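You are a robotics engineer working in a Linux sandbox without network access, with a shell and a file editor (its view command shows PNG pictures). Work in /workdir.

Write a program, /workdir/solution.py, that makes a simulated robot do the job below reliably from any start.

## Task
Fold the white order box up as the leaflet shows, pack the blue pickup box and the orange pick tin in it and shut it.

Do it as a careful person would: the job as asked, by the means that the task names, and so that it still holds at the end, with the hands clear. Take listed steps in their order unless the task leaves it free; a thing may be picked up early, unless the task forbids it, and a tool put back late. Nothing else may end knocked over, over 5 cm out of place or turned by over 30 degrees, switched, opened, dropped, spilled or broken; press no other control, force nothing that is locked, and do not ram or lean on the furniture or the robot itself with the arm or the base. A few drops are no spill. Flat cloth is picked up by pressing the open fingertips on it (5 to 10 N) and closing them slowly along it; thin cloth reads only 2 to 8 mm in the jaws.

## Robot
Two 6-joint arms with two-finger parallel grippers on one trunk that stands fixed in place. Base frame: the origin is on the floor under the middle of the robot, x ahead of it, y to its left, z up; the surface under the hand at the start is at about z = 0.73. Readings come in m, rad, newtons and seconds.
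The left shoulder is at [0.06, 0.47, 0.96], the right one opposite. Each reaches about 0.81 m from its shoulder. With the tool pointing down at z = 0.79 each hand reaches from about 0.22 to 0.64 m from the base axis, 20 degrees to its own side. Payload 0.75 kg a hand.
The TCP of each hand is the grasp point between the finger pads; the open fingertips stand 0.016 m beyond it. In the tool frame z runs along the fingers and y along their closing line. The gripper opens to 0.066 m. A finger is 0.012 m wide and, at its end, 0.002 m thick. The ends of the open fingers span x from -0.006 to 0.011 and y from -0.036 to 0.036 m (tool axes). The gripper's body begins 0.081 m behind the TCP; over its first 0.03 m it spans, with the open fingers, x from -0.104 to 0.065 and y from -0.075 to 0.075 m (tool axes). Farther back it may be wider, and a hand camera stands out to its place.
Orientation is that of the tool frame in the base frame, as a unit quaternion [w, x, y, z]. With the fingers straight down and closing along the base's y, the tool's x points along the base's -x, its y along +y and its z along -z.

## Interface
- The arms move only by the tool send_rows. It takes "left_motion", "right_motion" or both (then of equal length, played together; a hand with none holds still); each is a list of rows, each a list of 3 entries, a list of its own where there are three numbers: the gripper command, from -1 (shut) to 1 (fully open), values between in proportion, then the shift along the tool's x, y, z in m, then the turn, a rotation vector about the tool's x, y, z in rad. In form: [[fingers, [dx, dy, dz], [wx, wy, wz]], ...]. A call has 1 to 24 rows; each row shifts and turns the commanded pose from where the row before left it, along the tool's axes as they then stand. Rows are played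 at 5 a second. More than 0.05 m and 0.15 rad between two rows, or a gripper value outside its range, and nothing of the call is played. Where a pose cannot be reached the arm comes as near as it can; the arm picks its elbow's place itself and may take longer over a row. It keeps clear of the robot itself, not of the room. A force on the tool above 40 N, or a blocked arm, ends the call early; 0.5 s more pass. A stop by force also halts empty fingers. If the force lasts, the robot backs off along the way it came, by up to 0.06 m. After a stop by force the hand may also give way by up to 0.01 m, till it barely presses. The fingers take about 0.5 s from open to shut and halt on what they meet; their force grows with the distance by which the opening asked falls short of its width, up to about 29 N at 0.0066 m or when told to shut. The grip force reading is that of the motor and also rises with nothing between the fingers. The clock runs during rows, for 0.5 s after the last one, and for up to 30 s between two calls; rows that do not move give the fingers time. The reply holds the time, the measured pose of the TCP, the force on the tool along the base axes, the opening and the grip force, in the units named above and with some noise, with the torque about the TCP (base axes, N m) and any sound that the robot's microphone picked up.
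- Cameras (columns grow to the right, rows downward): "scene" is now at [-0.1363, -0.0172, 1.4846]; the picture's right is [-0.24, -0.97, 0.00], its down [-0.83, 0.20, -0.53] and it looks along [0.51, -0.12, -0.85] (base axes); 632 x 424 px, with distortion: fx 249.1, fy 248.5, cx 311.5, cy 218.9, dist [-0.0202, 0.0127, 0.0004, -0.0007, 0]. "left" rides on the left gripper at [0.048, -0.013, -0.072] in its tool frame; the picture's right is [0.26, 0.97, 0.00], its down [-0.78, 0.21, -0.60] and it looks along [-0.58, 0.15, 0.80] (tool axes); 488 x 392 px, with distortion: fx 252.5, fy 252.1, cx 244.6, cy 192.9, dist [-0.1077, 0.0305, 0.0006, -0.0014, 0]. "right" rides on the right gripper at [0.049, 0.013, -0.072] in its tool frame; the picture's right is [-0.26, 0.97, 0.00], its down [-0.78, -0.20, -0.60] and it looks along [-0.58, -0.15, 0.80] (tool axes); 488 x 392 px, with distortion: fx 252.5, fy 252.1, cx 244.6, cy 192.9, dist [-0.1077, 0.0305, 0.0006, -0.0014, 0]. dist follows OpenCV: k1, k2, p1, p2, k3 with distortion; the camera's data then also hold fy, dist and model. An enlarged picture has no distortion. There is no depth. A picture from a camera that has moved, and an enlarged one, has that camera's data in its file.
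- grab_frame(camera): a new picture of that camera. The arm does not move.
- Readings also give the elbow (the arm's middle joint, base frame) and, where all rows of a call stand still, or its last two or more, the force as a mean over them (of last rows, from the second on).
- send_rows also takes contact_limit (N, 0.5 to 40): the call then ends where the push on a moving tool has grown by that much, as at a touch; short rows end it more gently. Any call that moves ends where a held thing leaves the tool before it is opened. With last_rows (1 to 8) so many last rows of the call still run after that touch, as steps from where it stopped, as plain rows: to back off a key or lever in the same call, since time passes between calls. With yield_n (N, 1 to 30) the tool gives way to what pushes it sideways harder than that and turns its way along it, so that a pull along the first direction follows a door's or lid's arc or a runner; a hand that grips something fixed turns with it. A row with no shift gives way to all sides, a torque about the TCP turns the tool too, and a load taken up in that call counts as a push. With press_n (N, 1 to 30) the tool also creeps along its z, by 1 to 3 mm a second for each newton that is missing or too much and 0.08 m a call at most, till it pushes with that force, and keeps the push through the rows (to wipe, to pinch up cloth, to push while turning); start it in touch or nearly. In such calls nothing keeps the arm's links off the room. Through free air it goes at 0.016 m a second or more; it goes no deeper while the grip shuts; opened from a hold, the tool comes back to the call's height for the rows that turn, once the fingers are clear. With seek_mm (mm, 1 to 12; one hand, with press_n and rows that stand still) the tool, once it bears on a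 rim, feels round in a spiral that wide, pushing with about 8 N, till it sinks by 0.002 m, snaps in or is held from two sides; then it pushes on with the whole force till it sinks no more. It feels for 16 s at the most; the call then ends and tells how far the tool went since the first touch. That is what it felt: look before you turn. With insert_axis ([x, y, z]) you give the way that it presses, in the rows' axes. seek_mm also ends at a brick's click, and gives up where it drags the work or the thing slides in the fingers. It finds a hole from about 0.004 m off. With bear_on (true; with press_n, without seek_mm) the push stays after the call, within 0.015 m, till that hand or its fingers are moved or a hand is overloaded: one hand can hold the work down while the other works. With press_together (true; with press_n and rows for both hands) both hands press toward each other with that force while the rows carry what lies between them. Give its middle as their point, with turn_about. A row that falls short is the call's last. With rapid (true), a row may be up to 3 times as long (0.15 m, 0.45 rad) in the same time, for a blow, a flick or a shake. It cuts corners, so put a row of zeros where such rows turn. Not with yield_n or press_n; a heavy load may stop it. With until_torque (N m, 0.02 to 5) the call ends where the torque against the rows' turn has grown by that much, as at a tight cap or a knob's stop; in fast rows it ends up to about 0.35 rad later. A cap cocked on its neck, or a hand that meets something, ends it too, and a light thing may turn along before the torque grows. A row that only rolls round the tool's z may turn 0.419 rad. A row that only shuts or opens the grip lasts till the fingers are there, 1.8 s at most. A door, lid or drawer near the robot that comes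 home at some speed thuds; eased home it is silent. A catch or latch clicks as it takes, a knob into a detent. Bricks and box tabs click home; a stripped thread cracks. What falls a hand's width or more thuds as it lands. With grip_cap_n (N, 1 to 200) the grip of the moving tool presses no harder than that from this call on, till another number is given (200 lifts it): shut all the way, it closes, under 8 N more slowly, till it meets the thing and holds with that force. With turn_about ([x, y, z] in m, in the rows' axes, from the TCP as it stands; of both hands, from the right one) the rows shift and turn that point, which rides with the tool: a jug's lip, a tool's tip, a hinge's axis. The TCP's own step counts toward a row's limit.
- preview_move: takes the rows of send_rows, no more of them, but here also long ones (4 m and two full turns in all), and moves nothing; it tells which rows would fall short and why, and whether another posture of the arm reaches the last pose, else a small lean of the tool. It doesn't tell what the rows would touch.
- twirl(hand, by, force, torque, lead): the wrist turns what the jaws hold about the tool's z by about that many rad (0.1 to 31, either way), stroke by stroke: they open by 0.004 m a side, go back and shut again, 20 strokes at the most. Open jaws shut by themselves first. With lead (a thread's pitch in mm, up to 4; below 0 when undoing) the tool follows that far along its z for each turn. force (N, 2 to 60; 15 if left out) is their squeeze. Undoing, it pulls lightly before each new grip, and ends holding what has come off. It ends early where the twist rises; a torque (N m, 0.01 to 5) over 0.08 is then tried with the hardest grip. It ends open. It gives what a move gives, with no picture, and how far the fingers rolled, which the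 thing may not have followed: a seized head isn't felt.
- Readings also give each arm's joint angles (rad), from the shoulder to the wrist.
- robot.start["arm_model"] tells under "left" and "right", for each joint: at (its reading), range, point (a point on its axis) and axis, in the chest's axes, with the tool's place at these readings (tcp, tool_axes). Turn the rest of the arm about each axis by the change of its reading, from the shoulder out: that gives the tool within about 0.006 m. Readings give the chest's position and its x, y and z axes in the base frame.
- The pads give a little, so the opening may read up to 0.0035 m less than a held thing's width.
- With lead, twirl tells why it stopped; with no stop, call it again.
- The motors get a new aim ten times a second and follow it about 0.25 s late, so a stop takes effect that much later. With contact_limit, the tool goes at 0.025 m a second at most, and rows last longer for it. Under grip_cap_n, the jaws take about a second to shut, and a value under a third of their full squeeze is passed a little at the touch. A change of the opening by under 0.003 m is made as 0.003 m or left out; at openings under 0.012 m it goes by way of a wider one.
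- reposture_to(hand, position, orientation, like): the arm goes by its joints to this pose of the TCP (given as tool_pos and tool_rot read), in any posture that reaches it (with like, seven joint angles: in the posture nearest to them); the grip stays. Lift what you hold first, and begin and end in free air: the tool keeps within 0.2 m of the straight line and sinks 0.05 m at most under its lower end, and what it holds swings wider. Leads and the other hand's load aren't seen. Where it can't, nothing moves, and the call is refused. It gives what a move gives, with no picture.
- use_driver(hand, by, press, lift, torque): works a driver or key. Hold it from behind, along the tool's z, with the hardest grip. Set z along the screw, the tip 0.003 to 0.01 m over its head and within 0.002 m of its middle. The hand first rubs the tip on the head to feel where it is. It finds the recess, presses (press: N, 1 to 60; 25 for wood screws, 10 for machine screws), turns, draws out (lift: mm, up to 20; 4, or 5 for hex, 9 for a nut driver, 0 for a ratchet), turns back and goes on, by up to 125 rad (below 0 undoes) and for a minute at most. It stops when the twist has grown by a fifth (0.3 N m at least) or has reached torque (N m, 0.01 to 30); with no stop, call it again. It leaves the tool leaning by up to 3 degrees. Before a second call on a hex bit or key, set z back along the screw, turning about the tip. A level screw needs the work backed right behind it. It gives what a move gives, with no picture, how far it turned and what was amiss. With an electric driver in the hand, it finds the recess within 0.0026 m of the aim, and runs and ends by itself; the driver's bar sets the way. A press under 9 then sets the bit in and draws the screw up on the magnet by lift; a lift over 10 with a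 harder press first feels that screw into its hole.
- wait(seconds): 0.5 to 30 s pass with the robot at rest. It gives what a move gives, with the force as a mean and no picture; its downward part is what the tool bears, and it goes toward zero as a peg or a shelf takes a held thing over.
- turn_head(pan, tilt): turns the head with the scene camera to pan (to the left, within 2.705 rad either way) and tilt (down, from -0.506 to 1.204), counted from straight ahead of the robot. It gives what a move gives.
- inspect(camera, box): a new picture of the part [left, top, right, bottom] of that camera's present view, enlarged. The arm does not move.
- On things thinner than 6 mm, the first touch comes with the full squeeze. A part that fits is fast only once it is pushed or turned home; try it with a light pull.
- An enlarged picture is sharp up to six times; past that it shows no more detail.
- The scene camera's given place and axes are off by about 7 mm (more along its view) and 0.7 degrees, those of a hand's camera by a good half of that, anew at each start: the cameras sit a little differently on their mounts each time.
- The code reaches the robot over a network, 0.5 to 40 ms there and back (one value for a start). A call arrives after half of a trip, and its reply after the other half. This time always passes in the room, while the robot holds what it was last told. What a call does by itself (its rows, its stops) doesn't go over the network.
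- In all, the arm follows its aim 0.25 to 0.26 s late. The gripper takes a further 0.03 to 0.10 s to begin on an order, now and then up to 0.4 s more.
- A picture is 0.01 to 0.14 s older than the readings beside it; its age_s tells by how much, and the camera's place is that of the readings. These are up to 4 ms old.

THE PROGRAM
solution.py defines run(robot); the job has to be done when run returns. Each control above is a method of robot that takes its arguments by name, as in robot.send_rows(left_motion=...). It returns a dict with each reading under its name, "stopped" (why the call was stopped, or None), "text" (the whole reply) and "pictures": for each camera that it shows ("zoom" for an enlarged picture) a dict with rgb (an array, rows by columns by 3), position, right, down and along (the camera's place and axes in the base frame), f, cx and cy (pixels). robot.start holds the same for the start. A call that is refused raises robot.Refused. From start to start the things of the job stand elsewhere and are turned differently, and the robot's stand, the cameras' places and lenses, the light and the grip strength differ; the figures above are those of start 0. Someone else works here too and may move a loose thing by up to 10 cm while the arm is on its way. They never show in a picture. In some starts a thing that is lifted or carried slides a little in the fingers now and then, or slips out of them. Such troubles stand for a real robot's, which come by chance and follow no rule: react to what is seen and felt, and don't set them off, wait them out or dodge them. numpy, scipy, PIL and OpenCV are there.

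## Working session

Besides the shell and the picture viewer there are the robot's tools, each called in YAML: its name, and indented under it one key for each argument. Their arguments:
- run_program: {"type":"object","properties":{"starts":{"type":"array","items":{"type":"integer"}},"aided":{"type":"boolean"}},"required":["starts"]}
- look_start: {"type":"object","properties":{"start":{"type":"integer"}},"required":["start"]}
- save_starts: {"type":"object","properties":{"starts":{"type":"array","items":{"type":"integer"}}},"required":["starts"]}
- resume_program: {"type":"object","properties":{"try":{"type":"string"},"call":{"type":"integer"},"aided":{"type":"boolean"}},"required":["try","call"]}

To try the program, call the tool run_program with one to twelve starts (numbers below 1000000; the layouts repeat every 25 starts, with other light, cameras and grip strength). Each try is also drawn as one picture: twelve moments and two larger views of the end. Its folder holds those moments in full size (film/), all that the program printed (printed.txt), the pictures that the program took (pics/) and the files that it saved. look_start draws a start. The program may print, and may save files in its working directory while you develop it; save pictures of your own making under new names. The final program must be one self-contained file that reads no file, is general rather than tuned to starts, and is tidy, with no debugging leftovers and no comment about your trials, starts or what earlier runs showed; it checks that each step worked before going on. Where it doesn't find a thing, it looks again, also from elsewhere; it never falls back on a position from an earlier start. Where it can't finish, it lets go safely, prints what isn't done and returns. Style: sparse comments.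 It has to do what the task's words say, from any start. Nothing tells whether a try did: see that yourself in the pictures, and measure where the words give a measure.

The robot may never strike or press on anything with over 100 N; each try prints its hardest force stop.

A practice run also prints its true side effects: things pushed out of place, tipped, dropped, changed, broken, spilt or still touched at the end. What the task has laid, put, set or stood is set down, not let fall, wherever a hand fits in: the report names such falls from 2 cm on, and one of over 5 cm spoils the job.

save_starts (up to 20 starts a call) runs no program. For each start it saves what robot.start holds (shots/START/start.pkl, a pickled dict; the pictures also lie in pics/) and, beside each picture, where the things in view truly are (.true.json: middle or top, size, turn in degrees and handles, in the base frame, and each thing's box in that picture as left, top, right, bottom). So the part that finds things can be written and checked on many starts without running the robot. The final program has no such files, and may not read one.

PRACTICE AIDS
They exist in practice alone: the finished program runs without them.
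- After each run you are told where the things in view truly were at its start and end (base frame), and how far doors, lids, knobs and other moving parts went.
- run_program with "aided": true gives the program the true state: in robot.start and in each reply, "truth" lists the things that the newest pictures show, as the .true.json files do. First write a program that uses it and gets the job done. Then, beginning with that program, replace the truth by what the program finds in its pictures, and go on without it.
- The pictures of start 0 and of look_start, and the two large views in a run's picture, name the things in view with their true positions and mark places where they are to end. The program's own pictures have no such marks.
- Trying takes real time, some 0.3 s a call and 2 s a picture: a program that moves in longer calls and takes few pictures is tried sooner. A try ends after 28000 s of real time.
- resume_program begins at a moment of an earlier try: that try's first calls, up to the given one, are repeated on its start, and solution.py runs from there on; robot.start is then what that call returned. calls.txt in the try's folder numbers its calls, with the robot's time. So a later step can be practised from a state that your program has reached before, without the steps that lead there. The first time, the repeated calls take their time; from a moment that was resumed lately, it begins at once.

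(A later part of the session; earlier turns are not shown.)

```bash
cd /workdir && wc -l src/* && ls runs | tail -20
```

```text
  302 src/a_arm.py
   81 src/b_box.py
  170 src/c_see.py
   55 src/c_see2.py
  226 src/d_eyes.py
  260 src/e_tray.py
  235 src/f_lid.py
  169 src/g_job.py
 1498 total
085_start0
085_start12
085_start16
085_start18
085_start19
085_start21
085_start23
085_start24
085_start5
085_start8
086_start0
086_start12
086_start16
086_start18
086_start19
086_start21
086_start23
086_start24
086_start5
086_start8
```

```bash
cd /workdir && cat mk.sh && cat src/a_arm.py src/b_box.py
```

```text
if [ "$1" = final ]; then cat src/*.py | grep -v '#D$' > solution.py; else cat src/*.py dev/aid.py "$@" > solution.py; fi
"""Fold the order box, pack it and shut it.

Card springs back, so each crease is folded well past its final angle. The hand cameras calibrate the arms and the
scene camera on the flat blank; from then on a model of the box is fitted to the scene camera's pictures.
"""
import contextlib
import copy
import itertools
import re

import cv2
import numpy as np
from scipy.spatial.transform import Rotation as Rot

X, Y, Z = np.eye(3)
DEG, MM = np.pi / 180, 0.001
TABLE = 0.73
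JAWS = 0.066
TIP = np.array([0.003, 0, 0.016])
UPPER, FORE, HAND, CRANK = 0.3058, 0.3, np.array([0.003, 0, 0.216]), 0.196
FLANGE = np.array([[0, 0, 1.0], [0, 1, 0], [-1, 0, 0]])
LOW = np.array([-3.05, -1.81, 0.04, -3.05, -1.83, -3.05])
HIGH = np.array([3.05, 1.22, 3.10, 3.05, 2.19, 3.05])
STIFFNESS = np.array([77, 210, 190, 38, 60, 15])
EFFORT = np.array([3, 3, 3, 0.8, 1.2, 0.3])
# Corners of the hand's rail, camera, mount and wrist, from the fingertips.
HULL = np.array([[x, y, z] for xs, y0, zs in (((-25, 19), 75, (-97, -124)), ((45, 62), 22, (-86, -108)),
                                              ((-53, -107), 30, (-121, -156)), ((-38, 32), 35, (-216, -250)))
                 for x in xs for y in (-y0, y0) for z in zs]) * MM


class Failed(Exception):
    pass


def sin(degrees):
    return np.sin(degrees * DEG)


def cos(degrees):
    return np.cos(degrees * DEG)


def unit(v):
    return np.asarray(v, float) / np.linalg.norm(v)


def rotv(v):
    return cv2.Rodrigues(np.asarray(v, float))[0]


def logr(R):
    return Rot.from_matrix(R).as_rotvec()


def frame(z, y):
    z = unit(z)
    y = unit(y - np.dot(y, z) * z)
    return np.column_stack([np.cross(y, z), y, z])


class Pose:
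    """Point between the fingertips, tool axes, jaw opening, and the push wanted at a point of the tool."""

    def __init__(self, p, R, w=JAWS, F=(0, 0, 0), at=(0, 0, 0)):
        self.p, self.R, self.w = np.array(p, float), R, w
        self.F, self.at = np.array(F, float), np.array(at, float)

    def but(self, **changes):
        return Pose(**{**vars(self), **changes})

    def up(self, height):
        return self.but(p=self.p + height * Z, F=(0, 0, 0))

    def back(self, way):
        return self.but(p=self.p - way * self.R[:, 2], F=(0, 0, 0))

    def toward(self, other, t):
        def mix(a, b):
            return a + (b - a) * t
        return Pose(mix(self.p, other.p), self.R @ rotv(logr(self.R.T @ other.R) * t), mix(self.w, other.w),
                    mix(self.F, other.F), mix(self.at, other.at))


class Arm:
    def __init__(self, name, start):
        self.name = name
        self.side = 1 if name == 'left' else -1
        self.shoulder = np.array([0.06, 0.47 * self.side, 0.96])
        self.trim = np.array([0, -0.004, -0.001, 0.007, -0.002, -0.003])
        self.q, self.offset = np.zeros((2, 6))
        self.home = Pose([0.3, 0.1 + 0.38 * self.side, 0.94], frame([0, -self.side * sin(20), -cos(20)], self.side * X))
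        self.read(start)
        self.settle(self.opening)

    def read(self, reply):
        R = Rot.from_quat(np.roll(reply[self.name + '_tool_rot'], -1)).as_matrix()
        q = self.ik(reply[self.name + '_tool_pos'] + R @ TIP, R)[0] + self.offset
        self.went, self.q = np.clip((q - self.q) / 0.006, -1, 1), q
        self.tip, self.R = self.fk(q)[:2]
        self.opening, self.squeeze = reply[self.name + '_opening'], reply[self.name + '_grasp_force']

    def settle(self, w):
        """The commanded pose is the measured one."""
        self.aim, self.command = Pose(self.tip, self.R, w), self.tcp(self.q - self.offset)
        self.target = self.easy = self.q
        self.band, self.slack, self.run, self.load, self.bias = np.zeros((5, 6))

    def correct(self, change):
        """The joints truly stand so much farther than was thought."""
        self.offset, self.q, self.target = self.offset + change, self.q + change, self.target + change
        self.tip, self.R = self.fk(self.q)[:2]
        self.aim = Pose(*self.fk(self.target)[:2], self.aim.w)

    def chain(self, q):
        R, p, axes, points = np.eye(3), self.shoulder, [], []
        links = (0 * X, UPPER * (X * np.sin(CRANK) + Z * np.cos(CRANK)), 0 * X, FORE * X, 0 * X, FLANGE @ HAND)
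        for axis, angle, link in zip((Z, Y, Y, X, Y, X), q - [0, 0, np.pi / 2, 0, 0, 0], links):
            axes.append(R @ axis)
            points.append(p)
            R = R @ rotv(axis * angle)
            p = p + R @ link
        return p, R @ FLANGE, np.array(axes), np.array(points)

    def fk(self, q):
        p, R, axes, points = self.chain(q)
        return p, R, np.vstack([np.cross(axes, p - points).T, axes.T])

    def tcp(self, q):
        p, R = self.chain(q)[:2]
        return Pose(p - R @ TIP, R)

    def ik(self, p, R):
        d = p - R @ HAND - self.shoulder
        reach = np.linalg.norm(d)
        far = np.clip(reach, 0.05, UPPER + FORE - 1e-4)
        yaw, rise = np.arctan2(d[1], d[0]), np.arcsin(d[2] / reach)
        upper, fore = (np.arccos((a * a + far * far - b * b) / (2 * a * far)) for a, b in ((UPPER, FORE), (FORE, UPPER)))
        shoulder, slope = np.pi / 2 - rise - upper - CRANK, fore - rise
        M = (rotv(Z * yaw) @ rotv(Y * slope)).T @ R @ FLANGE.T
        return np.array([yaw, shoulder, slope + np.pi / 2 - shoulder, np.arctan2(M[1, 0], -M[2, 0]),
                         np.arccos(np.clip(M[0, 0], -1, 1)), np.arctan2(M[0, 1], M[0, 2])]), reach

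    def room(self, poses):
        """How comfortably the arm gets through these poses: under 0 it doesn't, 1 is ample."""
        worst, before = 1.0, None
        for pose in poses:
            q, reach = self.ik(pose.p, pose.R)
            q, hull = q - self.offset, pose.p + HULL @ pose.R.T
            plate = np.maximum(hull[:, 0] - 0.205, hull[:, 2] - 0.84).min()
            jump = before is not None and np.abs(q - before).max() > 2.5
            worst = min(worst, (0.592 - reach) / 0.05, (reach - 0.17) / 0.05, (np.minimum(q - LOW, HIGH - q).min() - 0.05) / 0.3,
                        (q[4] - 0.25) / 0.4, plate / 0.02, -1 if jump else 1)
            before = q
        return worst

    def row(self, pose):
        """One row to the pose, with what the soft joints need on top for their friction and for the push."""
        q, reach = self.ik(pose.p, pose.R)
        far = reach - 0.45
        band = np.array([4.2, 11 + 28 * far, 5.2, 1.5, 1.5, 2]) / 1000
        sag = np.array([0, -55 * far, 44 * far + 220 * far ** 2, 0, 0, 0]) / 1000
        load = self.fk(q)[2].T @ np.r_[pose.F, np.cross(pose.R @ pose.at, pose.F)] / STIFFNESS
        self.slack = np.clip(self.slack + (q - self.target + load - self.load) / 0.002, -1, 1)
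        self.run = np.where(self.run * (q - self.target) < 0, 0, self.run) + q - self.target
        self.target, self.load, self.aim, self.band = q, load, pose, band
        self.easy = q + band * self.slack + load + self.bias
        was, goal = self.command, self.tcp(np.clip(self.easy + sag + self.trim - self.offset, LOW, HIGH))
        shift, turn = was.R.T @ (goal.p - was.p), logr(was.R.T @ goal.R)
        share = 1 / max(1, np.linalg.norm(shift) / 0.049, np.linalg.norm(turn) / 0.148)
        self.command = was.toward(goal, share)
        return [float(np.clip(2 * pose.w / JAWS - 1, -1, 1)), (shift * share).tolist(), (turn * share).tolist()]

    def push(self):
        """The force that the tool puts on the work, from how far the joints are held back; smooth joints count most."""
        J = self.fk(self.q)[2]
        J = J[:3] + np.cross(J[3:].T, self.R @ self.aim.at).T
        doubt = STIFFNESS * (0.004 + self.band * (1 - np.abs(self.went)))
        return np.linalg.lstsq(J.T / doubt[:, None], STIFFNESS * (self.easy - self.q - self.band * self.went) / doubt, rcond=None)[0]

    def learn(self):
        moved = np.abs(self.run) > 0.012
        change = 0.6 * (moved | (np.arange(6) > 2)) * np.clip(self.target - self.q, -0.015, 0.015)
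        self.trim, self.easy = self.trim + change, self.easy - change
        self.target = self.q

    def lean_in(self, gain=0.6, effort=EFFORT):
        """Push harder where the work holds the hand back."""
        self.bias = np.clip(self.bias + gain * (self.target - self.q), -effort / STIFFNESS, effort / STIFFNESS)

    def route(self, goal, height):
        """Over to the goal by the joints, with the fingertips at least this high."""
        ends = [e.up(max(0, height - e.p[2])) for e in (self.aim, goal)]
        qs = [self.ik(e.p, e.R)[0] for e in ends]
        count = int(max(np.abs(qs[1] - qs[0]).max() / 0.12, np.linalg.norm(ends[1].p - ends[0].p) / 0.036)) + 1
        way = []
        for t in np.linspace(0, 1, count + 1):
            pose = Pose(*self.fk(qs[0] + (qs[1] - qs[0]) * t)[:2], ends[0].toward(ends[1], t).w)
            way.append(pose.up(max(0, height - pose.p[2])))
        return way + [goal]

    def parked(self):
        return np.linalg.norm(self.home.p - self.aim.p) < 0.003 and self.aim.w == JAWS

    def finger(self, p, least=0, out=None):
        """Shut fingers set on a point, leaning toward their shoulder as far as the reach asks."""
        out = unit((p - self.shoulder) * [1, 1, 0]) if out is None else out
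        for lean in range(least, 60, 2):
            z = out * sin(lean) - Z * cos(lean)
            if np.linalg.norm(p - HAND[2] * z - self.shoulder) < 0.565:
                break
        return Pose(p + Z * 0.005 * sin(lean), frame(z, np.cross(Z, out)), 0.0)


class Motion:
    def __init__(self, robot):
        self.robot, self.clicks = robot, 0
        self.left, self.right = self.arms = [Arm(name, robot.start) for name in ('left', 'right')]

    def take(self, reply):
        for arm in self.arms:
            arm.read(reply)
        self.clicks += sum(line.count('click') for line in reply['text'].splitlines() if 'heard' in line)
        return reply

    def play(self, poses, anyway=False, **options):
        before = [dict(vars(arm)) for arm in self.arms]
        call = {arm.name + '_motion': [arm.row(pose) for pose in way] for arm, way in poses.items()}
        text = self.robot.preview_move(**call)['text']
        if 'would fall short' in text and not anyway:
            for arm, state in zip(self.arms, before):
                vars(arm).update(state)
            raise Failed(text)
        return self.take(self.robot.send_rows(**call, **options))['stopped']

    def move(self, ways, step=0.035, turn=0.125, free=False, **options):
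        """Take the hands through their poses; free says that they end in the open, where their lag can be learnt."""
        rows = {}
        for arm, way in ways.items():
            rows[arm], a = [], arm.aim
            for b in way:
                count = int(np.ceil(max(np.linalg.norm(b.p - a.p) / step, np.linalg.norm(logr(a.R.T @ b.R)) / turn,
                                        np.linalg.norm(b.F - a.F) / 4, 1) - 1e-6))
                rows[arm] += [a.toward(b, (i + 1) / count) for i in range(count)]
                a = b
        while any(rows.values()):
            count = min(24, max(map(len, rows.values())))
            poses = {arm: (way + [way[-1] if way else arm.aim] * count)[:count] for arm, way in rows.items()}
            stop = self.play(poses, **options)
            if stop:
                count = min(count, int(re.search(r'row (\d+)', stop + ' row 1').group(1)))
                aims = {arm: poses[arm][count - 1] if arm in poses else arm.aim for arm in self.arms}
                for arm in self.arms:
                    arm.settle(aims[arm].w)
                if 'left the tool' not in stop:
                    raise Failed(stop)
                self.say('(left the tool)')  #D
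                rows = {arm: [aims[arm]] + rows.get(arm, [])[count:] for arm in self.arms}
            else:
                rows = {arm: way[count:] for arm, way in rows.items()}
        if free:
            for arm in ways:
                arm.learn()

    def go(self, arm, *way, **options):
        self.move({arm: way}, **options)

    def creep(self, ways):
        """Take the hands through their poses one by one, making up for what the joints give under the load."""
        for poses in zip(*ways.values()):
            self.move({arm: [pose] for arm, pose in zip(ways, poses)})
            for arm in ways:
                arm.lean_in(0.8, 1.7 * EFFORT)

    def relax(self):
        for arm in self.arms:
            arm.bias = np.zeros(6)

    def travel(self, arm, goal, height=TABLE + 0.085):
        self.go(arm, *arm.route(goal, height), goal, free=True)

    def grip(self, arm, pose, cap=200):
        """Shut the jaws, wait till they rest, and tell their opening."""
        for _ in range(6):
            was = arm.opening
            self.go(arm, *[pose.but(w=0)] * 4, grip_cap_n=cap)
            if was - arm.opening < 0.0005 and arm.squeeze > 4:
                break
        return arm.opening

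    def release(self, arm, pose, w):
        for _ in range(3):
            self.go(arm, *[pose.but(w=w)] * 2, grip_cap_n=200)
            if arm.opening > w - 0.004:
                return
        raise Failed(f'the {arm.name} jaws did not open')

    def park(self, *arms):
        """Take hands aside, out of the scene camera's way, with their cameras toward the box."""
        self.move({arm: arm.route(arm.home, max(TABLE + 0.1, arm.aim.p[2])) for arm in arms or self.arms if not arm.parked()}, free=True)


def mirrored(half):
    return half + [(-u, v) for u, v in half[::-1]]


# name: the panel it hangs on, a point of its crease, the way out from that, its outline (mm, on the flat blank)
PANELS = {
    'floor': (None, (0, 0), (0, 1), mirrored([(91.5, -98.3), (91.5, 94.9)])),
    'front wall': ('floor', (0, -98.3), (0, -1), mirrored([(91.5, -148.3), (91.5, -98.3)])),
    'wall top': ('front wall', (0, -148.3), (0, -1), mirrored([(90, -155.2), (90, -148.3)])),
    'inner wall': ('wall top', (0, -155.2), (0, -1), mirrored([(33, -202), (34, -205), (67, -205), (68, -202), (86, -202), (88.5, -155.2)])),
    'back wall': ('floor', (0, 94.9), (0, 1), mirrored([(91.5, 94.9), (91.5, 144.8)])),
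    'lid': ('back wall', (0, 144.8), (0, 1), mirrored([(87.5, 144.8), (87.5, 328)])),
    'lid flap': ('lid', (0, 328), (0, 1), mirrored([(83, 328), (71, 370)]))}
for side, s in (('left', -1), ('right', 1)):
    for name, parent, crease, out, outline in (
            ('side', 'floor', (91.5, 0), (1, 0), [(91.5, -95), (141.8, -95), (141.8, 91.4), (91.5, 91.4)]),
            ('front ear', side + ' side', (0, -95), (0, -1), [(94, -153.5), (129.5, -153.5), (139.5, -133.5), (139.5, -95), (94, -95)]),
            ('back ear', side + ' side', (0, 91.4), (0, 1), [(94, 91.4), (139.5, 91.4), (139.5, 129), (129.5, 149), (94, 149)]),
            ('lid wing', 'lid', (87.3, 0), (1, 0), [(87.3, 151), (98, 154.5), (108, 163), (118, 178), (128.5, 197), (128.5, 305.5), (87.3, 321.5)])):
        PANELS[f'{side} {name}'] = parent, (s * crease[0], crease[1]), (s * out[0], out[1]), [(s * u, v) for u, v in outline[::s]]
NAMES = list(PANELS)
HALF = 1.5


def fold(angles):
    """Where each panel lies in the box's frame: a turn and a shift (mm) for its points on the flat blank."""
    places = {None: (np.eye(3), HALF * Z)}
    for name, (parent, crease, out, _) in PANELS.items():
        (R, t), Q, o = places[parent], rotv(np.array([out[1], -out[0], 0]) * angles.get(name, 0) * DEG), np.array([*crease, 0])
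        places[name] = R @ Q, t + R @ (o - Q @ o)
    return [np.array([places[name][k] for name in NAMES]) for k in (0, 1)]


def outline_points(step=3.5):
    """Points along the panels' outlines: the panel, the place, the way along, and whether it is a cut edge."""
    rows = []
    for i, name in enumerate(NAMES):
        corners = np.array(PANELS[name][3], float)
        for a, b in zip(corners, np.roll(corners, -1, 0)):
            count = int(np.linalg.norm(b - a) / step)
            rows += [(i, *(a + (b - a) * (k + 0.5) / count), 0, *unit(b - a), 0) for k in range(count)]
    rows = np.array(rows)
    outlines = [np.float32(panel[3]) for panel in PANELS.values()]
    cut = [all(cv2.pointPolygonTest(outline, (u + dv, v - du), False) < 0 for outline in outlines) for _, u, v, _, du, dv, _ in rows]
    return rows[:, 0].astype(int), rows[:, 1:4], rows[:, 4:], np.array(cut)


OWNER, POINTS, ALONG, CUT = outline_points()


class Box:
    """Where the box's floor lies, and how far each crease is folded (degrees)."""

    def __init__(self, c, yaw, angles=None):
        self.c, self.yaw, self.B = np.array([c[0], c[1], TABLE]), yaw, rotv(Z * yaw)
        self.angles = {**dict.fromkeys(NAMES, 0.0), **(angles or {})}

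    def at(self, u, v, z=0.0):
        return self.c + self.B @ np.array([u, v, z]) * MM

    def but(self, angles):
        return Box(self.c, self.yaw, {**self.angles, **angles})

    def bent(self, back, lid):
        return self.but({'back wall': back, 'lid': lid})

    def lid(self, u, s, n=0.0):
        """A point by the lid, and the lid's axes: across it, along it from its crease, and off its inner face."""
        back = self.angles['back wall']
        L = self.B @ rotv(X * (back + self.angles['lid']) * DEG)
        return self.at(0, 94.9 + 50 * cos(back), HALF + 50 * sin(back)) + L @ [u, s, n] * MM, L

    def stages(self, goal, count):
        return [Box(self.c + (goal.c - self.c) * t, self.yaw + (goal.yaw - self.yaw) * t, self.angles) for t in np.linspace(0, 1, count)]

    def place(self, owner, points, folded=None):
        """Where points of the flat blank now lie; owner tells their panels."""
        R, t = folded or fold(self.angles)
        return self.c + (np.einsum('nij,nj->ni', R[owner], points) + t[owner]) @ self.B.T * MM
```

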